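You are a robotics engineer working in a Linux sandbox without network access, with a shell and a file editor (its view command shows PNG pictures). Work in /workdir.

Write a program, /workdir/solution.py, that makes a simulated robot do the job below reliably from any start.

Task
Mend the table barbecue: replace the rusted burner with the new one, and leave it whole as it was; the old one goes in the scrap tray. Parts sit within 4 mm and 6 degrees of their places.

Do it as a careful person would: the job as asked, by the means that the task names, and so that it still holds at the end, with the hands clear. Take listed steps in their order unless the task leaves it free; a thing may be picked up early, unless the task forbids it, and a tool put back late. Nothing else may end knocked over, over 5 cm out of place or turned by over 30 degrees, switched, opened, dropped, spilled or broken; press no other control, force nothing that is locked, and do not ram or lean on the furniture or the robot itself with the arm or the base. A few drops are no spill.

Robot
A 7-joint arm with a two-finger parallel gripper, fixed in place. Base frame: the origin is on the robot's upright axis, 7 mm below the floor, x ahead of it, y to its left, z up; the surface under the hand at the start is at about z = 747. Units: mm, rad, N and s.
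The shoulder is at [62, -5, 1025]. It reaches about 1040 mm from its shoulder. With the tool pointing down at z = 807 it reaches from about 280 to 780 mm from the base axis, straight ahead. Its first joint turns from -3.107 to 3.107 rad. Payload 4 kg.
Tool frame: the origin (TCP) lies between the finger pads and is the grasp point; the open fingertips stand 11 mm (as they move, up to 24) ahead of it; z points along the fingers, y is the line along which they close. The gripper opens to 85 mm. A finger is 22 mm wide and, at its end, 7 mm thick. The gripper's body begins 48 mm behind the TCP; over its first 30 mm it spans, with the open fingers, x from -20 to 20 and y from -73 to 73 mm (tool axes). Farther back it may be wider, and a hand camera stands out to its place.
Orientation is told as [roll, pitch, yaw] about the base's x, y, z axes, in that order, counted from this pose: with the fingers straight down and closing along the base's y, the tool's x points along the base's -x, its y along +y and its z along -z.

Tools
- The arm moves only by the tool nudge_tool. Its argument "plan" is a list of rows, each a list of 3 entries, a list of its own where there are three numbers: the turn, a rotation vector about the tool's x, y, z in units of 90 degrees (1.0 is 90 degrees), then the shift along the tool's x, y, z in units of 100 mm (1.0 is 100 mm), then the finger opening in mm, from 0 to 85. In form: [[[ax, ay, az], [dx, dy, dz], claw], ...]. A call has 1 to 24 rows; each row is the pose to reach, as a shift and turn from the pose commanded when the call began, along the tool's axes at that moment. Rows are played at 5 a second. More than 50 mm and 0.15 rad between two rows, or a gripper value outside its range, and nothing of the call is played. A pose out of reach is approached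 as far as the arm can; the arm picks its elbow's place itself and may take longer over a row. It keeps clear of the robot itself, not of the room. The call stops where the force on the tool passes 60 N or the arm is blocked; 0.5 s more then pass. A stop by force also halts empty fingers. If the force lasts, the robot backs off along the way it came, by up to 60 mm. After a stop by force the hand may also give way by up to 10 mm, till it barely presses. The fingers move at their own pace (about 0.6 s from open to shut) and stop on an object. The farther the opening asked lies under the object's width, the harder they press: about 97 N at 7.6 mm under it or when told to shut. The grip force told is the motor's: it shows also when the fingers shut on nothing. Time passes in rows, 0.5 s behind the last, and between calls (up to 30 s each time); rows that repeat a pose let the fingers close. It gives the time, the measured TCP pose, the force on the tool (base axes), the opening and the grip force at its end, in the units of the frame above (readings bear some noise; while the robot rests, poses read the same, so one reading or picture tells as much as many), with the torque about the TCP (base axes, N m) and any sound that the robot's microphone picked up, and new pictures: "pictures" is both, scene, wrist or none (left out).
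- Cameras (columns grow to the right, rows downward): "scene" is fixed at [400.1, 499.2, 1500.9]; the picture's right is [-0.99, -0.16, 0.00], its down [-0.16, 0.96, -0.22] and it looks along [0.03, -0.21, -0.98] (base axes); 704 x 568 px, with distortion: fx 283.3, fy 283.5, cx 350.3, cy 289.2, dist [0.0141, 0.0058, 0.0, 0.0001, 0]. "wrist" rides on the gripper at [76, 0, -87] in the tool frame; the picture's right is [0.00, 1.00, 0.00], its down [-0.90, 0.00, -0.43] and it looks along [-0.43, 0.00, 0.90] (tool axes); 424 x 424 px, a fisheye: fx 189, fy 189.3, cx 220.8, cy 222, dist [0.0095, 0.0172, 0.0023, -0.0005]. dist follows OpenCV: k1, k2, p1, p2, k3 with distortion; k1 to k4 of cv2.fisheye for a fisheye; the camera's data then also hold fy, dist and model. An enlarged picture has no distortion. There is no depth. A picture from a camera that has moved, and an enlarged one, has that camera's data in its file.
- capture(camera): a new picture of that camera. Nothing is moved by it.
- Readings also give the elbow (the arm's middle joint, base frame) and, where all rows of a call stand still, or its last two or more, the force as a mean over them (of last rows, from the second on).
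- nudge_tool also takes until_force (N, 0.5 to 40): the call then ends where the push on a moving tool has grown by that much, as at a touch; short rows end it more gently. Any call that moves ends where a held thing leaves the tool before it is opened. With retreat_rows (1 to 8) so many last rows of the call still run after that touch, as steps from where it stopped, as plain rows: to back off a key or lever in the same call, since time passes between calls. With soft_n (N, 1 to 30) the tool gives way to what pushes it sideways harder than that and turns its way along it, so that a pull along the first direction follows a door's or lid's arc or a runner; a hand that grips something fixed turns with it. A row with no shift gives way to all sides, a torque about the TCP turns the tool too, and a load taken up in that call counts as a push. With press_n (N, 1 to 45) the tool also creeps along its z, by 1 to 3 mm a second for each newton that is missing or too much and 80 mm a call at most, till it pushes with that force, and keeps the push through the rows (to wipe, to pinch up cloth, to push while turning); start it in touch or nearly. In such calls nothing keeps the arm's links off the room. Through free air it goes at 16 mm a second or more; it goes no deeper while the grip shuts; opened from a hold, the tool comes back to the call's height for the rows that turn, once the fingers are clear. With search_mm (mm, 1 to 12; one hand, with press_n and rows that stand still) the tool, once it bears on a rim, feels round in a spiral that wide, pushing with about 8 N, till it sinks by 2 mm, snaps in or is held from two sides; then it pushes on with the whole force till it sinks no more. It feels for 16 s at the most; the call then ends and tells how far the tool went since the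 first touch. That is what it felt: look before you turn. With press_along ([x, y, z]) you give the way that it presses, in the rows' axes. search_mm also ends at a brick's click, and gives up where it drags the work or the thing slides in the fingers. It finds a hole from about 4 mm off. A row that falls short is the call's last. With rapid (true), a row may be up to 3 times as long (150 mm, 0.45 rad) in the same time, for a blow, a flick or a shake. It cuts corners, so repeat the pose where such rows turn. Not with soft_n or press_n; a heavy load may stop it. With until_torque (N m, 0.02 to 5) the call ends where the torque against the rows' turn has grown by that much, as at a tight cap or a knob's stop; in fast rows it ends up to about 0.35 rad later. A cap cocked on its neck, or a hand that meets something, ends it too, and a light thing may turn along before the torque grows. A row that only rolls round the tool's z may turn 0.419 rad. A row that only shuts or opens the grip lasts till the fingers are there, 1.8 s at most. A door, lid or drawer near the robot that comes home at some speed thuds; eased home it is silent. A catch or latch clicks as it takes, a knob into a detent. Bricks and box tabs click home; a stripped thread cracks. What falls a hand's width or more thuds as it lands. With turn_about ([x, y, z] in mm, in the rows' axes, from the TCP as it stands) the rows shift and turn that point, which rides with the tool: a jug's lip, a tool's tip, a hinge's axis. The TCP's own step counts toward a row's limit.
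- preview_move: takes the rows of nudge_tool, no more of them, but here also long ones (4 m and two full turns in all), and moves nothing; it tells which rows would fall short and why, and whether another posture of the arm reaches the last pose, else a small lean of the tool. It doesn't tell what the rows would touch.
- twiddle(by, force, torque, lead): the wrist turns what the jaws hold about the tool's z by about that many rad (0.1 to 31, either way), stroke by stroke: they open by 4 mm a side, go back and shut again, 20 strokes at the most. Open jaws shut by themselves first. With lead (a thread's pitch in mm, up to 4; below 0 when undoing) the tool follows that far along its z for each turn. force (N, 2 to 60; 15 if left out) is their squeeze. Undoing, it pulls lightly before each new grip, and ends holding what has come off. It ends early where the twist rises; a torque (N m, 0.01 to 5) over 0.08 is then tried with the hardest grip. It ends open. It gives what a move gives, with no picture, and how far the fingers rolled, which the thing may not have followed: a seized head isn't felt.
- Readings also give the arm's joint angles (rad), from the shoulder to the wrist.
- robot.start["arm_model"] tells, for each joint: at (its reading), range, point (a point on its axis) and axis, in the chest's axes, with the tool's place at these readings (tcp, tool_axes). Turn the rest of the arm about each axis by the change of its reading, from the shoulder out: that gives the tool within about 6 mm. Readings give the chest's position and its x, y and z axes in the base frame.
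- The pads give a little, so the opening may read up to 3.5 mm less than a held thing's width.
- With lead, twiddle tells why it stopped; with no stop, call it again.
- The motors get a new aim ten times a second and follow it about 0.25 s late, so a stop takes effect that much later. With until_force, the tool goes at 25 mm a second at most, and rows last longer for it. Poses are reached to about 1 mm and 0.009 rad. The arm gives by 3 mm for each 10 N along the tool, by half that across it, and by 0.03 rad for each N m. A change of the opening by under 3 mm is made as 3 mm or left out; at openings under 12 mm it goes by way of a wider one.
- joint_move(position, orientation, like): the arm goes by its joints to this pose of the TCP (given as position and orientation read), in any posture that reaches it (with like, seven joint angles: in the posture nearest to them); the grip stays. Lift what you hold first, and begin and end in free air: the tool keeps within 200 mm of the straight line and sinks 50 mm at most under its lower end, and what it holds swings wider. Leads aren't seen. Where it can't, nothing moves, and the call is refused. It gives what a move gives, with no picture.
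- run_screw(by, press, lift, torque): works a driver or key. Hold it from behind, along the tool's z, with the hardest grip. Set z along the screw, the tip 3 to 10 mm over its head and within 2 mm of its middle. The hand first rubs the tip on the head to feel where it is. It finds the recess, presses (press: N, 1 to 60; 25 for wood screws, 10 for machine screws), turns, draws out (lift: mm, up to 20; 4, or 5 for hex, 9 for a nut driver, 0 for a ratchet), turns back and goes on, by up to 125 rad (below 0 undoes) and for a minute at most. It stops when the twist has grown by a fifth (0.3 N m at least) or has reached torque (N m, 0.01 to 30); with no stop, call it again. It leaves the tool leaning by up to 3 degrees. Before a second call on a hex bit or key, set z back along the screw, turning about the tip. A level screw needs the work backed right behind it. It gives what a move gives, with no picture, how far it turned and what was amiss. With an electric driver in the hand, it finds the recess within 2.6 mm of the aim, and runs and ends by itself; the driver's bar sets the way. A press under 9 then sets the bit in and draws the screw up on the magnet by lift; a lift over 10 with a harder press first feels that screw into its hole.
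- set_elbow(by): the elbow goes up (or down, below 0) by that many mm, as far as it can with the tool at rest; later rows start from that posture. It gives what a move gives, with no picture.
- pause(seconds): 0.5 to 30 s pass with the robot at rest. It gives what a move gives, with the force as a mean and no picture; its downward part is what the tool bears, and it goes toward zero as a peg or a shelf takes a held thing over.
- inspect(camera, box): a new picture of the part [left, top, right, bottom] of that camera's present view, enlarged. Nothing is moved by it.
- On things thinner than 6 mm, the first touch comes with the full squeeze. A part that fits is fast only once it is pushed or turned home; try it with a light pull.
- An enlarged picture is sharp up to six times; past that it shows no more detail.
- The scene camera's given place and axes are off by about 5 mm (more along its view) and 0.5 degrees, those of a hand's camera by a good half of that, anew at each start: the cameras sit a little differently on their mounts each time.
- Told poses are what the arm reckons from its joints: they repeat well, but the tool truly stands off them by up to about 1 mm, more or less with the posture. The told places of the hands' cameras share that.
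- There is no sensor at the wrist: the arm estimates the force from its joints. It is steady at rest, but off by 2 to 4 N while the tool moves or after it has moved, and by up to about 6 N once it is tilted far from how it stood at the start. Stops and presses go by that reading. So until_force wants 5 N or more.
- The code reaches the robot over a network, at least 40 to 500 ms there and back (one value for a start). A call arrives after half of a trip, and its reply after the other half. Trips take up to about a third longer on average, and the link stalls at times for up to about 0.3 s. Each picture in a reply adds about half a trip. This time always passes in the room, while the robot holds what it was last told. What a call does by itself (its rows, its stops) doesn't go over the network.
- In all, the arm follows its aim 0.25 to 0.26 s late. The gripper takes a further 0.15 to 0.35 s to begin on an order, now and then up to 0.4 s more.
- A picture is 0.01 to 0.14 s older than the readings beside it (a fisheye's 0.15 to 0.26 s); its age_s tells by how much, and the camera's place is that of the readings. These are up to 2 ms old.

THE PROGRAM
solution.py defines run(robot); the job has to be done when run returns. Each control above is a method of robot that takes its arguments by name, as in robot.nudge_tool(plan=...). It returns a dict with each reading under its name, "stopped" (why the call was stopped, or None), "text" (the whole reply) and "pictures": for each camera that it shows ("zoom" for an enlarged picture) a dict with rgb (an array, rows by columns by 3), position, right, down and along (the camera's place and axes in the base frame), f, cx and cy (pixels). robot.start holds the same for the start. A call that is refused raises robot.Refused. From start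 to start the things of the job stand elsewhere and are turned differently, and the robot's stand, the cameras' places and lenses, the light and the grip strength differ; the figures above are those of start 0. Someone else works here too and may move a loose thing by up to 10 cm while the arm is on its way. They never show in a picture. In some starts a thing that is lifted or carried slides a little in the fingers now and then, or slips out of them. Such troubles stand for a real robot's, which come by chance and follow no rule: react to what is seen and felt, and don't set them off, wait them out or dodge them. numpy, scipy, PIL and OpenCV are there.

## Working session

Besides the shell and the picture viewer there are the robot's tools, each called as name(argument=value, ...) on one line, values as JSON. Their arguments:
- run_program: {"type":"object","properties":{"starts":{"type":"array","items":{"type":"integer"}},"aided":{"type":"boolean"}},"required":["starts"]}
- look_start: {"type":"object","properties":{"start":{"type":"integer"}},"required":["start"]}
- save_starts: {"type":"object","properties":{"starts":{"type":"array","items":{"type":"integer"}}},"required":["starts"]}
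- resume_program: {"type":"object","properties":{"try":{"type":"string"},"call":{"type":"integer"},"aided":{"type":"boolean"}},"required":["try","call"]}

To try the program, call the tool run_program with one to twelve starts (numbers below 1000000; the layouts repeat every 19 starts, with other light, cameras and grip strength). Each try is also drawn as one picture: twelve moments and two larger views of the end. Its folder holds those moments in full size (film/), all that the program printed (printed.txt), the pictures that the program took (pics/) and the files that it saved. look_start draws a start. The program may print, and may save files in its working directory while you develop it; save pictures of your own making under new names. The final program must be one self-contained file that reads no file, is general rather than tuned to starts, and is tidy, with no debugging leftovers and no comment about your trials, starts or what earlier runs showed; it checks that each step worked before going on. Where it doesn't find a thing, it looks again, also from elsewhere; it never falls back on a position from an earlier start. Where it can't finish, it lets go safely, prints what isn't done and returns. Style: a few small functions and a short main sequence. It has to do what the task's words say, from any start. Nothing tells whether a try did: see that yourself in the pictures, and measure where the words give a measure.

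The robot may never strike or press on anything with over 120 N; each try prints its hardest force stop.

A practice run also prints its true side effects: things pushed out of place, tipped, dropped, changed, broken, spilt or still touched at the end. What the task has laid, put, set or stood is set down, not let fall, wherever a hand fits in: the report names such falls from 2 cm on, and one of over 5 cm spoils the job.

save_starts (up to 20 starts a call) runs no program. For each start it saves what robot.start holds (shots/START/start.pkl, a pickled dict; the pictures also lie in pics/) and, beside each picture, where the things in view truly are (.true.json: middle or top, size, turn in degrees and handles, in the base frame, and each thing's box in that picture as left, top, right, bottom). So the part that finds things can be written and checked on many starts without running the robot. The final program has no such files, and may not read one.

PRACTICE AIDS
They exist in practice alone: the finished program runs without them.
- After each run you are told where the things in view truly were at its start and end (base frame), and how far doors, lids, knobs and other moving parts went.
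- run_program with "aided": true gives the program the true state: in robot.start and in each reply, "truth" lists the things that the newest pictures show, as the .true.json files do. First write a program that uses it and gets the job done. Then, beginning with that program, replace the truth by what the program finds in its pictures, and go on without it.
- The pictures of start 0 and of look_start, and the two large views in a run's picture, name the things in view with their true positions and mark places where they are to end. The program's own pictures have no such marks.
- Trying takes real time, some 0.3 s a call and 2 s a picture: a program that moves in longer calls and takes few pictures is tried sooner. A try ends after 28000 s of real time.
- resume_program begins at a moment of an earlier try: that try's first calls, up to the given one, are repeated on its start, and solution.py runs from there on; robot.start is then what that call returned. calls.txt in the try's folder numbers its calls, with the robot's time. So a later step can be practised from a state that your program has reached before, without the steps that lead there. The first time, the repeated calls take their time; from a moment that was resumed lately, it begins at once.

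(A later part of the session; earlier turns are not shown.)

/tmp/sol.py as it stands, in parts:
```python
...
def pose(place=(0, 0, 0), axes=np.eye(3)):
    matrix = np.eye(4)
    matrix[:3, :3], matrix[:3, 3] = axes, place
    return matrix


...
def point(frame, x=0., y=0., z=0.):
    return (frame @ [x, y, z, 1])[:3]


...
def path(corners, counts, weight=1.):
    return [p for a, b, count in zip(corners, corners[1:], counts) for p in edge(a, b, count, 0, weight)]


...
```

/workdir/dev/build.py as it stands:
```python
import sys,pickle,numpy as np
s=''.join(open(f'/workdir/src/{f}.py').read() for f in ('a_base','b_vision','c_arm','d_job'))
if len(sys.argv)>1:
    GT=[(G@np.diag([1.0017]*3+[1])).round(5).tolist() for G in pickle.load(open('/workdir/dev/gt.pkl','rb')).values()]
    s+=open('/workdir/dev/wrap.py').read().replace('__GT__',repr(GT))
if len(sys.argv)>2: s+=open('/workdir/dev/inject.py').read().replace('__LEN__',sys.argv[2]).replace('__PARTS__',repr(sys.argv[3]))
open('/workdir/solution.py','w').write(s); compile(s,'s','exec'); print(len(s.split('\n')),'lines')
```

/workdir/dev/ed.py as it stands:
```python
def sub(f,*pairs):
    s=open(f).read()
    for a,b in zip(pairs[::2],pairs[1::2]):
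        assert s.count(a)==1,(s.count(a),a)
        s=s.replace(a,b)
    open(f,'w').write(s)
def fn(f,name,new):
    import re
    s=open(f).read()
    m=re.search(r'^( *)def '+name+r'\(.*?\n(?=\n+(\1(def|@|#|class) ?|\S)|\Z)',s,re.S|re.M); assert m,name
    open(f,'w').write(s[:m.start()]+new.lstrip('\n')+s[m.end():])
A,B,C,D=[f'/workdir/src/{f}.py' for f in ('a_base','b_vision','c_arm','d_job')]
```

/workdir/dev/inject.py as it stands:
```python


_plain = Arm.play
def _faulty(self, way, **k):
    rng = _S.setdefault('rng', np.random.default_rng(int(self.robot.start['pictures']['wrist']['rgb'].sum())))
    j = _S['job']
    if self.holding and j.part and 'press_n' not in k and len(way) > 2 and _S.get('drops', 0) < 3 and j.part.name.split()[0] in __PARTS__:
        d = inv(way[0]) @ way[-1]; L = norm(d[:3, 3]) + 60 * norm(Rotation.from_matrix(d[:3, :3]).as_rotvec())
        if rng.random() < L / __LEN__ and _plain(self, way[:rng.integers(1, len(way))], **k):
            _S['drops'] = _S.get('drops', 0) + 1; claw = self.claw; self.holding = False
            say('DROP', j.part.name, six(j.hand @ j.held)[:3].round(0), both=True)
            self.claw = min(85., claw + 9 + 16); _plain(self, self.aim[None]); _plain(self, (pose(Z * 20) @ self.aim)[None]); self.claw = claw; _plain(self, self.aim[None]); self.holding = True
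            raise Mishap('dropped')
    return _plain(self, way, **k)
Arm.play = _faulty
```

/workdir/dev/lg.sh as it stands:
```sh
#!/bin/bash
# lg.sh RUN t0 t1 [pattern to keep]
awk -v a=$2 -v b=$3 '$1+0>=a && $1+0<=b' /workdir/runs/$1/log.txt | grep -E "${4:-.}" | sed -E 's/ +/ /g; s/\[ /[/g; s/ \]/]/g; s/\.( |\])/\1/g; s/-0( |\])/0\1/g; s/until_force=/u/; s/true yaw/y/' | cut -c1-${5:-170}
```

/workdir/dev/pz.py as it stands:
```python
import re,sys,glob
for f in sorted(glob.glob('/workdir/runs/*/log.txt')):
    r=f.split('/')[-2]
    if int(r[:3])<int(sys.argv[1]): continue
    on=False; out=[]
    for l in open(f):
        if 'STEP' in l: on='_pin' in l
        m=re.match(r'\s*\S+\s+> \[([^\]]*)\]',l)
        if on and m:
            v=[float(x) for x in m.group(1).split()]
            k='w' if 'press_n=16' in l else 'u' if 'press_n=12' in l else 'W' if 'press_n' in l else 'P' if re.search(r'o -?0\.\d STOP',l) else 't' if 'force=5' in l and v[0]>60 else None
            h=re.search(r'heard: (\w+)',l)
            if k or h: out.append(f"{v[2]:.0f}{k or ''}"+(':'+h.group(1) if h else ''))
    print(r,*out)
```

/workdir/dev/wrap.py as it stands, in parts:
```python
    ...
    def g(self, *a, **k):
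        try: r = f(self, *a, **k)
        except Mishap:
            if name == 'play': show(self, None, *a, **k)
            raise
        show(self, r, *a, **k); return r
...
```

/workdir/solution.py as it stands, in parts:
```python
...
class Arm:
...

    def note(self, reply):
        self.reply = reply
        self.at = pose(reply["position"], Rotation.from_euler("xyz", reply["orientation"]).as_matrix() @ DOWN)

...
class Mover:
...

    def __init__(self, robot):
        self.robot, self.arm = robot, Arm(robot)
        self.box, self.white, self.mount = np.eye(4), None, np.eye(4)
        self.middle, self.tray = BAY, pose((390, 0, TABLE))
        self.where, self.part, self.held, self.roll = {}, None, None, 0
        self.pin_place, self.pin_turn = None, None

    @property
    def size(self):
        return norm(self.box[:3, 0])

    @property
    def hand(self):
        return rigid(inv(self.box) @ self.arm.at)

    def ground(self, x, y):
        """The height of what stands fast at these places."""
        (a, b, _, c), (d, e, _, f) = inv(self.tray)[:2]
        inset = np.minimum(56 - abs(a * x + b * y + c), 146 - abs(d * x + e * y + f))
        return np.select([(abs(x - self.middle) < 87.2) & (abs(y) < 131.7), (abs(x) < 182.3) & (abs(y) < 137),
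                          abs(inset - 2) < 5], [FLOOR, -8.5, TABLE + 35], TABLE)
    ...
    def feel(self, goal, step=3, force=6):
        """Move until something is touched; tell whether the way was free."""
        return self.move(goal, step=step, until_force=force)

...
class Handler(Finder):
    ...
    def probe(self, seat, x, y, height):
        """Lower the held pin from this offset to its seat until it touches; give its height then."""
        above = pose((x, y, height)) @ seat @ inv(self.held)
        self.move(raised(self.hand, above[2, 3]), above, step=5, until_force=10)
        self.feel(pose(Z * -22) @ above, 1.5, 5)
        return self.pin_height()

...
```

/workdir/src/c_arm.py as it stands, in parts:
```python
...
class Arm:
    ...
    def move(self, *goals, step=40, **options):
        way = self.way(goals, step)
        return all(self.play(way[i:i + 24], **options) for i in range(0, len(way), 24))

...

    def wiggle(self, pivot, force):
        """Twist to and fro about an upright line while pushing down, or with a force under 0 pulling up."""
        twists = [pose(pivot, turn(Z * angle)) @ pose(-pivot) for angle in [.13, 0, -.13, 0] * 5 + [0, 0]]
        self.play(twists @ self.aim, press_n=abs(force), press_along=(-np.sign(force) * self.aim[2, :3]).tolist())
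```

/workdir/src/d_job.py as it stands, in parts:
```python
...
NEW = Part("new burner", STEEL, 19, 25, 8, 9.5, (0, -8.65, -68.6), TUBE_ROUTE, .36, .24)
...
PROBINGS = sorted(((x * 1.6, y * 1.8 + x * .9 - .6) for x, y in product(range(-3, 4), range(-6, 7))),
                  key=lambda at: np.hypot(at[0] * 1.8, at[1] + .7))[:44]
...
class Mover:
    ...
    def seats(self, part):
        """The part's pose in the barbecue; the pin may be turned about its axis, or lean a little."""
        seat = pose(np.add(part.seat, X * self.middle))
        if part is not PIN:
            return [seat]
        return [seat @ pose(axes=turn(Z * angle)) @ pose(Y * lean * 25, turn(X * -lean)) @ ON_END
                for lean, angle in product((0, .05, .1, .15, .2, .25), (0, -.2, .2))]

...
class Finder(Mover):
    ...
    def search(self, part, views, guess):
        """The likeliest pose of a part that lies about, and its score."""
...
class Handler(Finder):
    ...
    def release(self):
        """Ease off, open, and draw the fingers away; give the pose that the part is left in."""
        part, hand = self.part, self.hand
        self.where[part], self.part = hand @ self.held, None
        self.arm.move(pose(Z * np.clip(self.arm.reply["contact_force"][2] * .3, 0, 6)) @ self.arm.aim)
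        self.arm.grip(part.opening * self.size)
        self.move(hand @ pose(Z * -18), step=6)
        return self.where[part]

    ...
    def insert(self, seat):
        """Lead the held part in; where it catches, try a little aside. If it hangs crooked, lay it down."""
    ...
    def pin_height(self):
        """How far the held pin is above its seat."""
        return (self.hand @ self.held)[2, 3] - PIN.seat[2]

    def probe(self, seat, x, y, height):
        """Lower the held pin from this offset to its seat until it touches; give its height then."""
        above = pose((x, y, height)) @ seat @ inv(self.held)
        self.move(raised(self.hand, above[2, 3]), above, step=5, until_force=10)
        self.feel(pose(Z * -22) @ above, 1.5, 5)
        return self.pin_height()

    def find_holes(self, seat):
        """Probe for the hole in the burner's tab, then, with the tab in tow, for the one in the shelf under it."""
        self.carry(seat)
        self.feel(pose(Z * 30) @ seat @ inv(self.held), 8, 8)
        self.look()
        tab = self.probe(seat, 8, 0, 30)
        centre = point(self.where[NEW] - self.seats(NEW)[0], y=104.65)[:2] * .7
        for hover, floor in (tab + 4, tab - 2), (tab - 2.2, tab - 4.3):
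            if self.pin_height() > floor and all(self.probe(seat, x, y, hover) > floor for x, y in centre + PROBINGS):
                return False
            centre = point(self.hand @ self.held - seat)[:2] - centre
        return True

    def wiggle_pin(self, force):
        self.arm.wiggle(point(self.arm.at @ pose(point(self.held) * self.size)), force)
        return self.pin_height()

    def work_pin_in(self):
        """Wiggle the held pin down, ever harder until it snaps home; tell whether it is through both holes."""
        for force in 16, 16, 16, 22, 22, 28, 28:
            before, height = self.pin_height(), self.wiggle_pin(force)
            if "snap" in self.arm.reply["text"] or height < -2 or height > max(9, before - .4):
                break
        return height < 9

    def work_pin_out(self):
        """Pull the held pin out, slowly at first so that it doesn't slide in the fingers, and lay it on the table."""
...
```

View /workdir/pics/a.png

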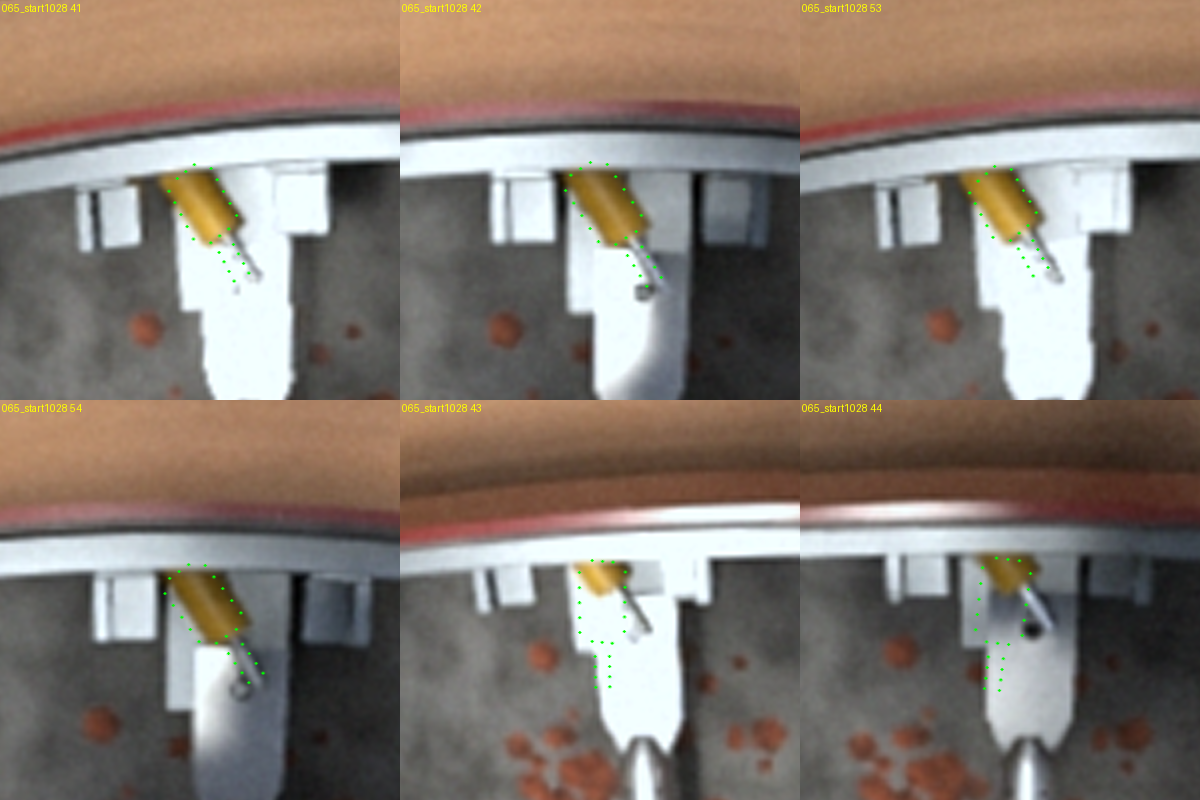

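```bash
cd /workdir && python3 - <<'E'
import re,glob
# grip force on the pin, with the probe/wiggle heights, for all logged runs from 035 on
rows=[]
for f in sorted(glob.glob('/workdir/runs/*/log.txt')):
    r=f.split('/')[-2]
    if int(r[:3])<36: continue
    on=False; out=[]; g=None
    for l in open(f):
        if 'STEP' in l: on='fit_pin' in l
        m=re.match(r'\s*\S+\s+> \[([^\]]*)\]',l)
        if on and m:
            v=[float(x) for x in m.group(1).split()]
            k='w' if 'press_n=16' in l else 'u' if 'press_n=12' in l else 'W' if 'press_n' in l else 'P' if re.search(r'o -?0\.\d .*STOP',l) else 't' if 'force=5' in l and v[0]>60 else None
            h=re.search(r'heard: (\w+)',l)
            if k=='t' and re.search(r' g(\d+)',l): g=int(re.search(r' g(\d+)',l).group(1))
            if k=='t' and not out: z0=v[2]; out.append(f'[{z0:.0f}]'); continue
            if (k or h) and out: out.append(f"{z0-v[2]:.1f}{k if k!='t' else ''}"+(':'+h.group(1) if h else ''))
    if out: print(r[:3],r[9:],g,*out)
E
```

```text
037 74 None [-20] -0.6 -0.3 -0.8 -0.2 -0.9 -0.7 -0.7 2.2 4.6 17.9w:snap 18.4w 19.1w 19.5w 19.9w -2.7P
038 76 None [-18] 5.5 19.2w:snap 19.7w 20.6w 21.1w 21.7w 21.8w -3.5P
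038 77 None [-20] 17.4:snap 18.6w 18.6w -2.8P
038 78 None [-19] -0.2 -0.2 -0.3 -0.1 11.7 18.7w:snap 18.7w -3.5P
038 79 None [-21] 11.9 18.6w:snap 18.7w -3.5P
038 80 None [-19] 8.1 22.2w:snap 22.2w -3.3P
038 81 None [-16] 0.1 0.1 -0.1 0.2 0.3 0.0 0.2 0.0 0.2 0.1 0.4 0.2 0.2 0.1 0.1 0.2 0.0 0.3 0.3 0.2 0.1 0.3 0.1 0.2 0.5 0.3 0.1 0.3 0.1 0.4 0.3 0.2 0.5 3.4 3.5 3.4 3.2 3.3 3.3 3.4 3.3 3.6 3.4 3.6 12.2 21.3w:snap 23.4w 25.6w 25.6w 0.1P
038 82 None [-22] 4.9 18.5w:snap 18.5w -3.5P
038 83 None [-20] 12.0 22.7w:snap 22.8w -2.8P
038 84 None [-20] 5.3 15.9w 18.3w 22.6w:snap 22.7w -3.3P
038 85 None [-20] 0.0 11.9 23.3w:snap 23.3w -2.1P
039 86 None [-19] 5.7 18.3w:snap 18.5w -1.9P
039 88 None [-20] 5.7 19.4w:snap 20.3w 20.9w 21.4w 21.6w -3.6P
039 89 None [-18] 0.0 0.0 3.0 4.0 5.0 14.1w 14.6w -8.7P -66.8u 1.2 5.7 15.0w 15.5w -8.5P -66.7u 1.9 6.0 6.9 16.0w 20.5w:snap 20.7w -3.3P
039 90 None [-22] 12.7 18.8w:snap 18.8w -3.0P
039 91 None [-20] 6.7 18.5w:snap 18.6w -2.7P
039 92 None [-19] 8.0 19.2w:snap 19.3w -2.3P
039 93 None [-21] 8.0 18.7w:snap 18.9w -3.7P
039 94 None [-19] 3.1 3.0 3.2 2.9 3.1 2.9 2.8 2.9 2.8 11.5 18.3w:snap 18.4w -3.3P
040 100 None [-20] 8.2 20.7w:snap 21.7w 22.4w 22.7w -2.6P
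040 89 None [-18] 4.6 13.9w 14.4w -8.3P -8.7P -8.6P -66.2u 2.5 7.1 16.5w 16.9w -8.3P -8.7P -8.9P -67.3u 1.2 5.5 15.1w 15.6w 19.3w:snap 19.4w -3.4P
040 95 None [-20] 4.9 18.7w:snap 18.6w -4.5P
040 96 None [-16] 12.1 25.9w:snap 25.9w 0.4P
040 97 None [-21] 12.2 18.9w:snap 19.5w 20.0w 20.0w -5.5P
040 98 None [-20] 8.7 18.2w 22.1w 22.6w 22.7w -7.4P -2.7P:snap
040 99 None [-20] 2.8 2.5 2.6 11.3 18.8w:snap 19.1w -3.8P
046 101 19 [-23] 17.0:snap 20.3w -4.8P
046 102 74 [-20] 3.9 4.6 15.3w 16.4w 16.9w 22.3W:snap -2.9P
046 103 52 [-20] 13.0 18.5w:snap -3.4P
046 104 33 [-22] 6.4 21.5w:snap -4.1P
046 105 39 [-21] 12.0 21.9w:snap -3.7P
046 87 15 [-19] 12.8 22.7w:snap -3.4P
046 89 46 [-18] 4.9 14.2w 14.7w 14.7w 18.7W:snap -2.9P
046 98 16 [-23] 6.0 19.9w:snap -5.5P
047 106 62 [-19] 11.2 18.8w:snap -3.5P
047 107 31 [-20] 6.5 21.9w:snap -3.3P
047 108 65 [-19] 2.9 17.5:snap 18.0w 18.0w 18.1w 18.6W 18.8W 19.0W 19.1W -3.7P
047 109 49 [-21] 12.9 18.4w:snap -1.9P
047 110 68 [-20] 3.0 18.1:snap 19.3w 20.4w 21.1w 22.5W -3.0P
047 113 65 [-19] 3.0 3.0 3.2 12.7 18.7w:snap -3.2P
047 115 17 [-22] 12.5 20.4w -5.2P:snap
047 116 58 [-19] 3.0 3.1 2.9 13.0 18.6w:snap -4.3P
047 117 77 [-21] 2.9 12.0 18.4w:snap -3.5P
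054 120 42 [-20] 13.1 18.4w:snap -2.5P
054 121 44 [-20] 11.7 20.1w:snap -3.6P
054 122 43 [-23] 12.3 20.1w:snap -5.9P
054 123 36 [-20] 12.0 22.4w:snap -2.1P
054 124 46 [-21] 13.0 20.6w:snap -4.2P
054 125 30 [-21] 4.5 14.6w 18.7w:snap -5.0P
054 126 40 [-19] 5.8 19.4w:snap -2.5P
054 127 73 [-21] 3.5 12.2 18.5w:snap -5.4P
054 128 24 [-20] 3.1 3.5 6.9 23.5w:snap -1.8P
054 129 72 [-20] 4.5 18.3w:snap -3.2P
054 130 24 [-20] 5.3 19.3w:snap -3.1P
054 131 38 [-20] 4.9 14.1w 14.4w 14.6w 18.6W:snap -3.0P
056 133 61 [-17] 6.1 13.2w 14.3w 16.6w 17.9W:snap -2.3P
056 143 56 [-17] 7.4 16.4w 20.6w:snap -0.4P
056 147 69 [-19] 8.2 16.0w 17.9w 19.8w 24.4W -4.5P -0.4P:snap
056 151 74 [-17] 5.3 13.0w 18.1w:snap -1.4P
057 132 34 [-20] -0.3 -0.4 0.0 -0.1 -0.1 -0.2 0.0 -0.3 2.9 3.0 2.9 12.4 18.7w:snap -3.4P
057 134 25 [-20] 13.9 22.9w:snap -2.8P
057 135 33 [-18] 11.3 19.4w:snap -2.9P
057 136 26 [-19] 12.5 20.9w:snap -1.9P
057 137 62 [-19] 3.2 11.9 18.7w:snap -3.2P
057 138 30 [-20] 2.7 3.7 2.8 11.3 18.2w:snap -3.9P
057 139 29 [-18] 3.2 5.6 23.0w:snap -0.3P
057 140 40 [-19] 9.6 19.2w:snap -2.7P
057 141 32 [-21] 5.5 21.9w -5.3P:snap
057 142 61 [-21] 14.4 18.8w:snap -3.1P
057 146 32 [-19] 5.4 18.7w:snap -3.9P
057 148 55 [-21] 7.7 18.8w:snap -4.0P
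061 154 35 [-18] 11.4 22.3w:snap -3.2P
061 173 48 [-19] 4.6 14.1w 14.4w 14.6w 15.6W 16.1W 17.8W 22.3W:snap -3.4P
065 1004 56 [-19] 4.2 18.6w:snap -2.8P
065 1007 64 [-13] 12.1 18.9w:snap 1.6P
065 1028 15 [-18] 2.9 3.5 3.3 3.9 3.8 4.0 4.2 4.3 23.0w 23.0w 23.0w 23.3W 23.4W 23.3W 23.3W
065 1036 45 [-20] 3.2 6.0 19.6w:snap -2.6P
065 1085 53 [-19] 5.5 18.5w:snap -4.0P
```

```bash
cd /workdir && python3 - <<'E'
import sys; sys.path.insert(0,'/workdir/dev')
from ed import *
sub(C,'''    def wiggle(self, pivot, force):''','''    def ease(self, give):
        """Stop pushing down, by rising so many mm for each N."""
        self.move(pose(Z * np.clip(self.reply["contact_force"][2], 0, 30) * give) @ self.aim)

    def wiggle(self, pivot, force):''')
sub(D,'''        self.arm.move(pose(Z * np.clip(self.arm.reply["contact_force"][2] * .3, 0, 6)) @ self.arm.aim)
''','''        self.arm.ease(.3)
''',
'''        tab = self.probe(seat, 8, 0, 30)
        centre = point(self.where[NEW] - self.seats(NEW)[0], y=104.65)[:2] * .7
        for hover, floor in (tab + 4, tab - 2), (tab - 2.2, tab - 4.3):
            if self.pin_height() > floor and all(self.probe(seat, x, y, hover) > floor for x, y in centre + PROBINGS):
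                return False
''','''        tab = before = height = self.probe(seat, 8, 0, 30)
        centre = point(self.where[NEW] - self.seats(NEW)[0], y=104.65)[:2] * .7
        for hover, floor in (tab + 4, tab - 2), (tab - 2.2, tab - 4.3):
            for x, y in centre + PROBINGS:
                if height > floor:
                    before, height = height, self.probe(seat, x, y, hover)
            if height > min(floor, before - .65):  # a pin that sinks only bit by bit is tipping over in the fingers
                return False
''',
'''            before, height = self.pin_height(), self.wiggle_pin(force)
            if "snap" in self.arm.reply["text"] or height < -2 or height > max(9, before - .4):
                break
        return height < 9
''','''            height = self.pin_height()
            if "snap" in self.arm.reply["text"] or height < -2 or self.wiggle_pin(force) > max(9, height - .4):
                break
        self.arm.ease(.6)
        return self.pin_height() < 9
''')
E
python3 dev/build.py dev
```

```text
1228 lines
```

run_program(starts=[1028,87,98,108], aided=true)

```text
start 1028: the program ran to its end; ended at 666 s after 343 calls; force stops 0; side effects: none; picture: runs/066_start1028/film.png
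truly, at the start (base frame, mm): burner middle [317.0, 450.0, 745.0], turned 137.0 degrees; flame tent middle [60.0, 625.0, 823.0], turned -42.0 degrees; flame tent middle [185.0, 513.0, 823.0], turned -42.0 degrees; wire grate middle [60.0, 625.0, 842.0], turned -42.0 degrees; wire grate middle [185.0, 513.0, 842.0], turned -42.0 degrees; scrap top [395.0, 317.0, 740.0], turned -52.0 degrees; first barbecue dial middle [-39.0, 515.0, 793.0], turned to 0.0 degrees (shut 0.0, open 90.0); second barbecue dial middle [86.0, 403.0, 793.0], turned to 0.0 degrees (shut 0.0, open 90.0)
truly, at the end (base frame, mm): flame tent middle [60.0, 625.0, 823.0], turned -42.0 degrees; flame tent middle [185.0, 515.0, 823.0], turned -42.0 degrees; wire grate middle [60.0, 625.0, 842.0], turned -42.0 degrees; wire grate middle [186.0, 513.0, 842.0], turned -42.0 degrees; rusted burner middle [398.0, 318.0, 749.0], turned -51.0 degrees; scrap top [395.0, 317.0, 740.0], turned -52.0 degrees; table barbecue middle [119.0, 565.0, 796.0], turned -42.0 degrees; first barbecue dial middle [-38.0, 515.0, 793.0], turned to 0.0 degrees (shut 0.0, open 90.0); scrap tray middle [395.0, 317.0, 753.0], turned -52.0 degrees; leaflet middle [572.0, 605.0, 876.0], turned -45.0 degrees
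truly, parts that move: first barbecue dial turns from 0 (shut) to 90 (open) degrees: 0 at the start, 0 to 0 on the way, 0 at the end; second barbecue dial turns from 0 (shut) to 90 (open) degrees: 0 at the start, 0 to 0 on the way, 0 at the end
261 MISHAP fit new burner : the new burner needs a new grip
334 fit new burner x 3
368 MISHAP fit_pin : the part slipped out
496 MISHAP fit_pin : the pin does not go into its hole
587 fit_pin x 4
666 END grate[ 91   1 -15]-0/0 tent[ 88   2 -36]-0/0 burner[ 90  -8 -69]-0/0 burner[ 399   -3 -115]-9/0 tray[ 397   -6 -110]-10/0

start 87: the program ran to its end; ended at 497 s after 257 calls; force stops 0; side effects: none; picture: runs/066_start87/film.png
truly, at the start (base frame, mm): burner middle [575.0, 317.0, 751.0], turned -64.0 degrees; flame tent middle [293.0, 546.0, 831.0], turned -51.0 degrees; flame tent middle [401.0, 414.0, 831.0], turned -51.0 degrees; wire grate middle [293.0, 546.0, 850.0], turned -51.0 degrees; wire grate middle [401.0, 414.0, 850.0], turned -51.0 degrees; scrap top [626.0, 188.0, 746.0], turned -55.0 degrees; second barbecue dial middle [285.0, 319.0, 801.0], turned to 0.0 degrees (shut 0.0, open 90.0); table barbecue middle [343.0, 476.0, 804.0], turned -51.0 degrees; first barbecue dial middle [177.0, 450.0, 801.0], turned to 0.0 degrees (shut 0.0, open 90.0)
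truly, at the end (base frame, mm): flame tent middle [293.0, 546.0, 831.0], turned -51.0 degrees; flame tent middle [401.0, 413.0, 831.0], turned -50.0 degrees; wire grate middle [293.0, 546.0, 850.0], turned -51.0 degrees; wire grate middle [402.0, 414.0, 850.0], turned -51.0 degrees; rusted burner middle [631.0, 190.0, 755.0], turned -54.0 degrees; scrap top [626.0, 188.0, 746.0], turned -55.0 degrees; second barbecue dial middle [285.0, 319.0, 801.0], turned to 0.0 degrees (shut 0.0, open 90.0); table barbecue middle [343.0, 476.0, 804.0], turned -51.0 degrees; first barbecue dial middle [177.0, 450.0, 801.0], turned to 0.0 degrees (shut 0.0, open 90.0); scrap tray middle [626.0, 188.0, 761.0], turned -55.0 degrees
truly, parts that move: second barbecue dial turns from 0 (shut) to 90 (open) degrees: 0 at the start, 0 to 0 on the way, 0 at the end; first barbecue dial turns from 0 (shut) to 90 (open) degrees: 0 at the start, 0 to 0 on the way, 0 at the end
144 MISHAP draw_pin : the part slipped out
212 draw_pin x 2
497 END grate[ 90   1 -16]-0/0 tent[ 90  -1 -36]1/0 burner[ 90  -9 -68]-0/0 burner[ 425   38 -116]-3/0 tray[ 423   33 -109]-4/0

start 98: the program ran to its end; ended at 478 s after 238 calls; force stops 0; side effects: none; picture: runs/066_start98/film.png
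truly, at the start (base frame, mm): burner middle [495.0, 405.0, 754.0], turned 129.0 degrees; flame tent middle [241.0, 642.0, 839.0], turned -49.0 degrees; flame tent middle [361.0, 506.0, 839.0], turned -49.0 degrees; wire grate middle [241.0, 642.0, 859.0], turned -49.0 degrees; wire grate middle [361.0, 506.0, 859.0], turned -49.0 degrees; scrap top [562.0, 267.0, 748.0], turned -39.0 degrees; first barbecue dial middle [121.0, 536.0, 806.0], turned to 0.0 degrees (shut 0.0, open 90.0); second barbecue dial middle [241.0, 400.0, 806.0], turned to 0.0 degrees (shut 0.0, open 90.0); table barbecue middle [296.0, 570.0, 809.0], turned -49.0 degrees
truly, at the end (base frame, mm): flame tent middle [241.0, 642.0, 839.0], turned -49.0 degrees; flame tent middle [362.0, 506.0, 839.0], turned -49.0 degrees; wire grate middle [241.0, 642.0, 859.0], turned -49.0 degrees; wire grate middle [361.0, 507.0, 859.0], turned -48.0 degrees; rusted burner middle [563.0, 269.0, 758.0], turned -38.0 degrees; scrap top [562.0, 267.0, 748.0], turned -39.0 degrees; second barbecue dial middle [241.0, 400.0, 806.0], turned to 0.0 degrees (shut 0.0, open 90.0); table barbecue middle [296.0, 570.0, 809.0], turned -49.0 degrees; first barbecue dial middle [121.0, 536.0, 806.0], turned to 0.0 degrees (shut 0.0, open 90.0); scrap tray middle [562.0, 267.0, 762.0], turned -39.0 degrees; leaflet middle [760.0, 524.0, 879.0], turned -42.0 degrees
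truly, parts that move: first barbecue dial turns from 0 (shut) to 90 (open) degrees: 0 at the start, 0 to 0 on the way, 0 at the end; second barbecue dial turns from 0 (shut) to 90 (open) degrees: 0 at the start, 0 to 0 on the way, 0 at the end
478 END grate[ 89   1 -15]1/0 tent[ 90   1 -35]-0/0 burner[ 90  -9 -69]1/0 burner[ 398   -5 -115]11/0 tray[ 399   -7 -111]10/0

start 108: the program ran to its end; ended at 456 s after 253 calls; force stops 0; side effects: none; picture: runs/066_start108/film.png
truly, at the start (base frame, mm): burner middle [444.0, 474.0, 747.0], turned 139.0 degrees; flame tent middle [168.0, 655.0, 825.0], turned -40.0 degrees; flame tent middle [296.0, 548.0, 825.0], turned -40.0 degrees; wire grate middle [168.0, 655.0, 843.0], turned -40.0 degrees; wire grate middle [296.0, 548.0, 843.0], turned -40.0 degrees; scrap top [524.0, 348.0, 742.0], turned -40.0 degrees; first barbecue dial middle [74.0, 542.0, 795.0], turned to -0.0 degrees (shut 0.0, open 90.0); second barbecue dial middle [202.0, 435.0, 795.0], turned to -0.0 degrees (shut 0.0, open 90.0); table barbecue middle [229.0, 597.0, 798.0], turned -40.0 degrees
truly, at the end (base frame, mm): flame tent middle [168.0, 656.0, 825.0], turned -40.0 degrees; flame tent middle [298.0, 548.0, 825.0], turned -40.0 degrees; wire grate middle [168.0, 656.0, 843.0], turned -40.0 degrees; wire grate middle [298.0, 548.0, 843.0], turned -40.0 degrees; rusted burner middle [527.0, 351.0, 751.0], turned -39.0 degrees; scrap top [524.0, 348.0, 742.0], turned -40.0 degrees; second barbecue dial middle [202.0, 435.0, 795.0], turned to 0.0 degrees (shut 0.0, open 90.0); table barbecue middle [229.0, 598.0, 798.0], turned -40.0 degrees; first barbecue dial middle [74.0, 543.0, 795.0], turned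 to 0.0 degrees (shut 0.0, open 90.0); scrap tray middle [524.0, 348.0, 756.0], turned -40.0 degrees; leaflet middle [636.0, 654.0, 875.0], turned -47.0 degrees
truly, parts that move: first barbecue dial turns from 0 (shut) to 90 (open) degrees: -0 at the start, -0 to -0 on the way, 0 at the end; second barbecue dial turns from 0 (shut) to 90 (open) degrees: -0 at the start, -0 to -0 on the way, 0 at the end
62 MISHAP take_off grate : the part slipped out
91 take_off grate x 2
456 END grate[ 91   1 -16]-0/0 tent[ 91   1 -35]-0/0 burner[ 91  -8 -68]-0/0 burner[ 415   -3 -115]1/0 tray[ 415   -8 -109]-0/0
```

```bash
cd /workdir && python3 dev/pz.py 66; dev/lg.sh 066_start1028 400 590 'force=5 |press_n|MISHAP|STEEL .* 3000 |PEG .*1500|released|force=12 (heard)?$' 150; for r in 066_start87 066_start98 066_start108; do echo == $r; grep -A5 -E "snap" runs/$r/log.txt | sed -E 's/ +/ /g; s/\[ /[/g; s/ \]/]/g' | cut -c1-110; done
```

```text
066_start1028 58u:pop -22t -22t -22t -22t -22t -23t -23t -23t -24t 73u -22t -34t -41w -15:snap
066_start108 53u:pop -19t -22t -32t -37w:snap
066_start87 -15u 58u:pop -18t -31t -42w -16:snap
066_start98 42u:pop -19t -28t -39w -43w:snap
 427.7 > [97.8 75.6 -21.8 45.5 0 -0.1] F [0 -1 -1] M [0 -0.3 0.1] o 13.3 g15 STOP u5 
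 430.9 > [90.1 74.4 -21.8 44.6 0 -0.1] F [0 -2 2] M [-0.2 -0.3 0] o 13.3 g15 STOP u5 
 433.9 > [89.8 73.1 -22.1 45.3 0.1 0.2] F [-1 -1 0] M [0 -0.3 -0.1] o 13.3 g14 STOP u5 
 437.0 > [89.4 77 -22.3 44.8 0.3 0.2] F [0 -2 0] M [0 -0.1 0] o 13.3 g15 STOP u5 
 440.0 > [88.2 73.5 -22.5 45 0.1 -0.3] F [1 -1 0] M [-0.1 -0.2 0.2] o 13.3 g16 STOP u5 
 443.1 > [91.2 74.1 -22.8 44.9 -0.3 -0.1] F [0 -2 2] M [0 -0.1 -0.1] o 13.3 g15 STOP u5 
 446.3 > [88.6 75.3 -23.1 45.3 0.3 0] F [-1 -1 1] M [-0.1 -0.4 -0.1] o 13.3 g15 STOP u5 
 449.7 > [90.7 76 -23.2 44.6 -0.4 0.4] F [0 -2 1] M [0.1 -0.3 0.2] o 13.3 g15 STOP u5 
 453.1 > [90.8 70.6 -23.8 45.4 0.1 -0.3] F [0 -1 1] M [-0.1 -0.3 0] o 13.3 g16 STOP u5 
 462.8 > [89.9 70.9 73.2 45 -0.2 -0.3] F [1 -1 1] M [-0.2 -0.2 0.1] o 13.3 g15 press_n=12 
 478.3 > [-275.4 4.8 -101.7 0.4 -69 166.1] F [-1 -1 1] M [0 -0.4 -0.1] o 13.3 g16 STOP u5 
 482.1 released
 495.6 STEEL [40, 41] 3000 0.31 [90 -9.3 -67.8 -1.1 0.3 0.3] ERR [-0.1 -1.1 0.9] y -0.1 tilt 0 0.3s
 495.6 MISHAP fit_pin : the pin does not go into its hole
 505.0 PEG [42, 43] 1500 0.69 [-276.1 15.5 -121.6 0 0 -179.3] ERR [-0.8 0.3 0.5] y -179.1 tilt 90 0.1s
 545.7 > [97.7 76.5 -21.9 45.1 0 -0.1] F [-1 -1 1] M [-0.3 -0.5 -0.1] o 13.3 g14 STOP u5 
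 550.2 > [90 75.9 -34 45.1 0.3 0.4] F [-1 0 1] M [-0.2 -0.3 0] o 13.3 g14 STOP u5 
 555.2 > [89.3 77.7 -41.3 46.3 0.1 -0.1] F [1 -3 15] M [0.2 -0.4 0] o 12.7 g14 press_n=16 
 559.1 released
== 066_start87
 417.5 > [89.1 93.5 -15.8 0.4 -0. -0.1] F [1. -0. 1.] M [-0. -0. 0.] o 0.0 g16 STOP until_force=12 heard: snap
 417.5 STEP fit flame tent 1
 420.5 > [-166.6 -69.9 96.2 -0.1 -0.1 -0.1] F [-1. -1. 2.] M [0.1 -0.4 -0.] o 0.0 g16 
 422.2 > [-166.7 -70. 96. -0.2 -0.1 0.1] F [-1. -2. 0.] M [0.3 -0.3 -0.] o 85.2 
 424.4 > [-96.1 -69.4 95.4 -0.2 -0. 0.2] F [-0. -0. -2.] M [-0.1 -0.2 0.1] o 85.2 
 424.4 ROOF [39, 40] 3000 0.28 [-91.8 -4. 4.9 -0.4 -0.5 31.5] ERR [-0.3 -0. 1.] true yaw 31.7 tilt 0 0.3s
== 066_start98
 363.2 > [89.4 80.1 -42.7 46.4 -0.2 -0.2] F [2. -3. 14.] M [0.4 -0. 0.1] o 14.0 g16 press_n=16 heard: snap 
 364.1 > [89.5 80.2 -42.6 45.7 -0.1 -0.] F [1. 2. 4.] M [0.3 -0. 0.2] o 14.0 g16 SHORT [0.717, 0.922, -0.654, 
 365.0 > [89.5 80.2 -42.5 45.6 -0.1 -0.] F [1. 3. 3.] M [0.3 -0. 0.2] o 14.0 g16 
 366.5 > [89.5 80.2 -42.3 45.7 0. 0.] F [1. 1. -1.] M [0.1 -0. 0.2] o 24.4 
 367.8 > [90.3 64.8 -35.7 45.2 -0.1 -0.] F [0. 1. -1.] M [0.1 -0. 0.1] o 24.4 SHORT [0.712, 0.89, -0.668, 1.85
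 367.8 released
== 066_start108
 350.0 > [89.2 76.4 -37.3 46.3 -0.1 -0.3] F [0. -3. 17.] M [0.3 -0.1 -0.1] o 12.8 g59 press_n=16 heard: snap 
 350.8 > [89.2 76.7 -37. 45.7 -0.1 -0.1] F [-2. 4. 3.] M [0.3 -0.1 0.] o 12.8 g58 SHORT [0.785, 0.984, -0.763,
 351.6 > [89.3 76.8 -37. 45.5 -0.1 -0.1] F [-2. 4. 2.] M [0.2 -0.1 0.] o 12.8 g59 
 353.2 > [89.3 76.6 -37.1 45.5 -0.1 -0.1] F [-0. 0. 0.] M [0. -0. 0.] o 22.1 
 354.4 > [90.5 62.3 -26.4 45.1 -0. -0.1] F [-0. -1. -1.] M [0.2 -0.1 -0.] o 22.1 
 354.4 released
```

```bash
cd /workdir && python3 - <<'E'
import sys; sys.path.insert(0,'/workdir/dev')
from ed import *
sub(D,'''        self.feel(pose(Z * -22) @ above, 1.5, 5)
''','''        step = 1.5 if self.arm.reply["grip_force"] > 27 else .6  # in a weak grip, a brisk touch shifts the pin
        self.feel(pose(Z * -22) @ above, step, 5)
''')
E
python3 dev/build.py dev; echo 'PROBINGS = [(6, y) for y in (0, 1, -1, 2, -2, 1, -1, 0, 2, -2)] + PROBINGS' >> solution.py
```

```text
1229 lines
```

run_program(starts=[1028,87], aided=true)

```text
start 1028: the program ran to its end; ended at 585 s after 305 calls; force stops 0; side effects: none; picture: runs/067_start1028/film.png
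truly, at the start (base frame, mm): burner middle [317.0, 450.0, 745.0], turned 137.0 degrees; flame tent middle [60.0, 625.0, 823.0], turned -42.0 degrees; flame tent middle [185.0, 513.0, 823.0], turned -42.0 degrees; wire grate middle [60.0, 625.0, 842.0], turned -42.0 degrees; wire grate middle [185.0, 513.0, 842.0], turned -42.0 degrees; scrap top [395.0, 317.0, 740.0], turned -52.0 degrees; first barbecue dial middle [-39.0, 515.0, 793.0], turned to 0.0 degrees (shut 0.0, open 90.0); second barbecue dial middle [86.0, 403.0, 793.0], turned to 0.0 degrees (shut 0.0, open 90.0)
truly, at the end (base frame, mm): flame tent middle [60.0, 625.0, 823.0], turned -42.0 degrees; flame tent middle [185.0, 513.0, 823.0], turned -42.0 degrees; wire grate middle [60.0, 625.0, 842.0], turned -42.0 degrees; wire grate middle [186.0, 514.0, 842.0], turned -42.0 degrees; rusted burner middle [396.0, 320.0, 749.0], turned -51.0 degrees; scrap top [395.0, 317.0, 740.0], turned -52.0 degrees; table barbecue middle [119.0, 565.0, 796.0], turned -42.0 degrees; first barbecue dial middle [-39.0, 515.0, 793.0], turned to 0.0 degrees (shut 0.0, open 90.0); scrap tray middle [395.0, 317.0, 753.0], turned -52.0 degrees; leaflet middle [572.0, 605.0, 876.0], turned -45.0 degrees
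truly, parts that move: first barbecue dial turns from 0 (shut) to 90 (open) degrees: 0 at the start, 0 to 0 on the way, 0 at the end; second barbecue dial turns from 0 (shut) to 90 (open) degrees: 0 at the start, 0 to 0 on the way, 0 at the end
76 MISHAP take_off grate : the part slipped out
104 take_off grate x 2
286 MISHAP fit new burner : the new burner needs a new grip
359 fit new burner x 3
584 END grate[ 90   2 -15]-0/0 tent[ 90   0 -36]-0/0 burner[ 90  -8 -69]-0/0 burner[ 396   -3 -115]-9/0 tray[ 397   -6 -110]-10/0

start 87: the program ran to its end; ended at 1180 s after 620 calls; force stops 0; side effects: none; picture: runs/067_start87/film.png
truly, at the start (base frame, mm): burner middle [575.0, 317.0, 751.0], turned -64.0 degrees; flame tent middle [293.0, 546.0, 831.0], turned -51.0 degrees; flame tent middle [401.0, 414.0, 831.0], turned -51.0 degrees; wire grate middle [293.0, 546.0, 850.0], turned -51.0 degrees; wire grate middle [401.0, 414.0, 850.0], turned -51.0 degrees; scrap top [626.0, 188.0, 746.0], turned -55.0 degrees; second barbecue dial middle [285.0, 319.0, 801.0], turned to 0.0 degrees (shut 0.0, open 90.0); table barbecue middle [343.0, 476.0, 804.0], turned -51.0 degrees; first barbecue dial middle [177.0, 450.0, 801.0], turned to 0.0 degrees (shut 0.0, open 90.0)
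truly, at the end (base frame, mm): burner middle [392.0, 404.0, 800.0], turned -52.0 degrees; flame tent middle [293.0, 546.0, 831.0], turned -51.0 degrees; flame tent middle [289.0, 547.0, 879.0], turned -19.0 degrees; wire grate middle [293.0, 546.0, 850.0], turned -51.0 degrees; wire grate middle [295.0, 545.0, 862.0], turned -51.0 degrees; burner pin middle [480.0, 479.0, 805.0], turned -49.0 degrees; rusted burner middle [630.0, 189.0, 755.0], turned -54.0 degrees; scrap top [626.0, 188.0, 746.0], turned -55.0 degrees; second barbecue dial middle [285.0, 319.0, 801.0], turned to 0.0 degrees (shut 0.0, open 90.0); table barbecue middle [343.0, 476.0, 804.0], turned -51.0 degrees; first barbecue dial middle [177.0, 450.0, 801.0], turned to 0.0 degrees (shut 0.0, open 90.0); scrap tray middle [626.0, 188.0, 761.0], turned -55.0 degrees; leaflet middle [825.0, 411.0, 873.0], turned -52.0 degrees
truly, parts that move: second barbecue dial turns from 0 (shut) to 90 (open) degrees: 0 at the start, 0 to 0 on the way, 0 at the end; first barbecue dial turns from 0 (shut) to 90 (open) degrees: 0 at the start, 0 to 0 on the way, 0 at the end
144 MISHAP draw_pin : the part slipped out
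260 draw_pin x 3
560 MISHAP fit_pin : the pin is not to be seen
1174 fit_pin x 12
Stopped, as the pin is not to be seen. Not done: pin the burner; put the flame tent back; put the grate back
1179 END grate[-88   1  -3]-0/0 tent[-93  -3  15]32/0 burner[ 92 -14 -68]-1/0 pin[ 89 108 -63]2/90 burner[ 425   37 -116]-3/0 tray[ 423   33 -109]-4/0
```

```bash
cd /workdir && for r in runs/067*; do echo == $r; awk '/STEP fit_pin/{on=1} /STEP fit flame/{on=0} on' $r/log.txt | grep -E 'force=5 |press_n|MISHAP|heard' | sed -E 's/ +/ /g; s/\[ /[/g; s/ \]/]/g' | awk '{print $1,$3,$4,$5,$NF}' | tr '\n' ';'; done
```

```text
== runs/067_start1028
411.6 [97.9 76.8 -20.1 until_force=5;412.9 [97.7 76. -21.1 until_force=5;417.0 [96.1 75.7 -21.2 until_force=5;421.3 [94.8 78.9 -21.1 until_force=5;425.4 [95.2 74.9 -21.4 until_force=5;429.7 [95.4 78.6 -21.1 until_force=5;433.9 [96.3 74.5 -21.2 until_force=5;438.2 [94.9 77.8 -21.2 until_force=5;442.9 [95.1 75.7 -21.4 until_force=5;446.8 [95.4 76.3 -21. until_force=5;451.1 [94.9 78.5 -21.4 until_force=5;455.5 [95.5 74.7 -21.6 until_force=5;460.0 [89.3 75.9 -21.2 until_force=5;464.3 [89.3 74.5 -21.5 until_force=5;470.8 [89.4 77.8 -30.7 until_force=5;473.1 [89.7 77.1 -34.7 until_force=5;478.1 [89.2 79.4 -41.1 press_n=16;506.0 [89.3 92.4 -15.4 snap;== runs/067_start87
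429.5 [98.2 76.4 -19.3 until_force=5;433.6 [95.8 77. -19. until_force=5;437.6 [96.3 77.9 -19.1 until_force=5;442.3 [96.1 75.8 -19.4 until_force=5;447.1 [96.4 79.2 -19.4 until_force=5;451.6 [96.9 74.1 -19.5 until_force=5;456.8 [95.7 78.4 -19.8 until_force=5;461.3 [95.9 74.6 -19.9 until_force=5;466.4 [96.6 77.6 -20.2 until_force=5;471.2 [96.9 78.7 -20.2 until_force=5;475.8 [96. 74.5 -20.1 until_force=5;481.8 [90.9 77.2 -23.6 until_force=5;486.9 [90.2 79.4 -41.5 press_n=16;560.2 fit_pin : the seen;618.2 fit_pin : the seen;680.3 fit_pin : the seen;738.2 fit_pin : the seen;799.9 fit_pin : the seen;860.0 fit_pin : the seen;927.7 fit_pin : the seen;987.8 fit_pin : the seen;1045.4 fit_pin : the seen;1106.8 fit_pin : the seen;1170.9 fit_pin : the seen;
```

```bash
cd /workdir && python3 - <<'E'
import sys; sys.path.insert(0,'/workdir/dev')
from ed import *
sub(C,'''    def note(self, reply):''','''    @property
    def weak(self):
        """Whether the grip is so weak that a brisk touch turns a small part in it."""
        return self.reply["grip_force"] < 27

    def note(self, reply):''')
sub(D,'''        step = 1.5 if self.arm.reply["grip_force"] > 27 else .6  # in a weak grip, a brisk touch shifts the pin
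        self.feel(pose(Z * -22) @ above, step, 5)
''','''        self.feel(pose(Z * -22) @ above, .7 if self.arm.weak else 1.5, 5)
''',
'''        tab = before = height = self.probe(seat, 8, 0, 30)
''','''        first = tab = height = self.probe(seat, 8, 0, 30)
''',
'''        for hover, floor in (tab + 4, tab - 2), (tab - 2.2, tab - 4.3):
            for x, y in centre + PROBINGS:
                if height > floor:
                    before, height = height, self.probe(seat, x, y, hover)
            if height > min(floor, before - .65):  # a pin that sinks only bit by bit is tipping over in the fingers
                return False
''','''        for hover, depth in (4, 2), (-2.2, 5.3 if self.arm.weak else 4.3):
            for x, y in centre + PROBINGS:
                if height > tab - depth and tab > first - 1.3:
                    before, height = height, self.probe(seat, x, y, tab + hover)
                    if abs(height - before) < .65:  # so small a change is the pin creeping in the fingers
                        tab += height - before
            if height > tab - depth:
                return False
''')
E
python3 dev/build.py dev; echo 'PROBINGS = [(6, y) for y in (0, 1, -1, 2, -2, 1, -1, 0, 2, -2)] + PROBINGS' >> solution.py; dev/lg.sh 067_start87 415 500 . 150 | head -8;  dev/lg.sh 067_start87 475 495 . 150
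```

```text
1235 lines
 416.5 > [-310.7 -124.2 -64.7 44.9 -0.3 0] F [-2 1 0] M [-0.4 -0.4 -0.1] o 13.2 g17 u12 
 421.4 > [89.7 75.6 7.4 45.2 0 0.1] F [-2 -1 0] M [0 -0.6 -0.3] o 13.2 g18 
 422.6 > [89.6 76.8 -8.2 45.1 -0.1 0.1] F [-3 -1 0] M [-0.2 -0.5 -0.3] o 13.2 g17 u8 
 424.4 > [98.4 76.1 -7.8 45.1 0 0.1] F [-4 -1 0] M [-0.3 -0.5 -0.3] o 13.2 g17 u10 
 429.5 > [98.2 76.4 -19.3 45.1 0 0.1] F [-1 0 3] M [-0.5 -0.4 -0.1] o 13.2 g18 STOP u5 
 430.7 > [96.4 76.8 -15.3 44.8 0 -0.4] F [-1 -2 0] M [-0.2 -0.2 -0.2] o 13.2 g18 u10 
 433.6 > [95.8 77 -19 45.1 0.1 -0.3] F [-3 -1 3] M [-0.4 -0.3 -0.3] o 13.2 g18 STOP u5 
 434.9 > [97.1 77.8 -15.1 45.1 0.1 -0.3] F [-2 0 0] M [-0.3 -0.5 -0.2] o 13.2 g17 u10 
 475.8 > [96 74.5 -20.1 44.6 0 0.2] F [-3 -1 2] M [-0.3 -0.4 -0.2] o 13.2 g18 STOP u5 
 477.3 > [90.7 76 -15.9 44.9 0 -0.4] F [-1 0 0] M [-0.3 -0.3 -0.1] o 13.2 g17 u10 
 481.8 > [90.9 77.2 -23.6 45.1 0 -0.4] F [-1 -2 2] M [-0.2 -0.4 -0.2] o 13.2 g17 STOP u5 
 486.9 > [90.2 79.4 -41.5 46.3 0 -0.3] F [-3 2 16] M [-0.1 -0.4 -0.4] o 13.2 g17 press_n=16 
 487.7 > [90.8 78.2 -40.9 45.3 0 -0.4] F [-4 2 2] M [-0.2 -0.3 -0.5] o 13.2 g18 SHORT [0.337, 1.021, -0.958, 2.018, 2.241, 0.948, -2.037]
 488.6 > [90.9 78 -40.7 45.3 0 -0.4] F [-4 2 2] M [-0.2 -0.3 -0.5] o 13.2 g18 
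 489.9 > [90.8 76.5 -41.3 45.4 0 -0.4] F [-2 0 2] M [-0.3 -0.3 -0.2] o 22.3 
 491.1 > [90.6 65.8 -28.9 45.4 0 -0.4] F [-2 0 0] M [-0.3 -0.3 -0.2] o 22.3 
 491.1 released
 493.7 > [90 66.5 129.1 45.3 0 -0.4] F [-1 0 0] M [-0.3 -0.2 -0.2] o 22.3 
```

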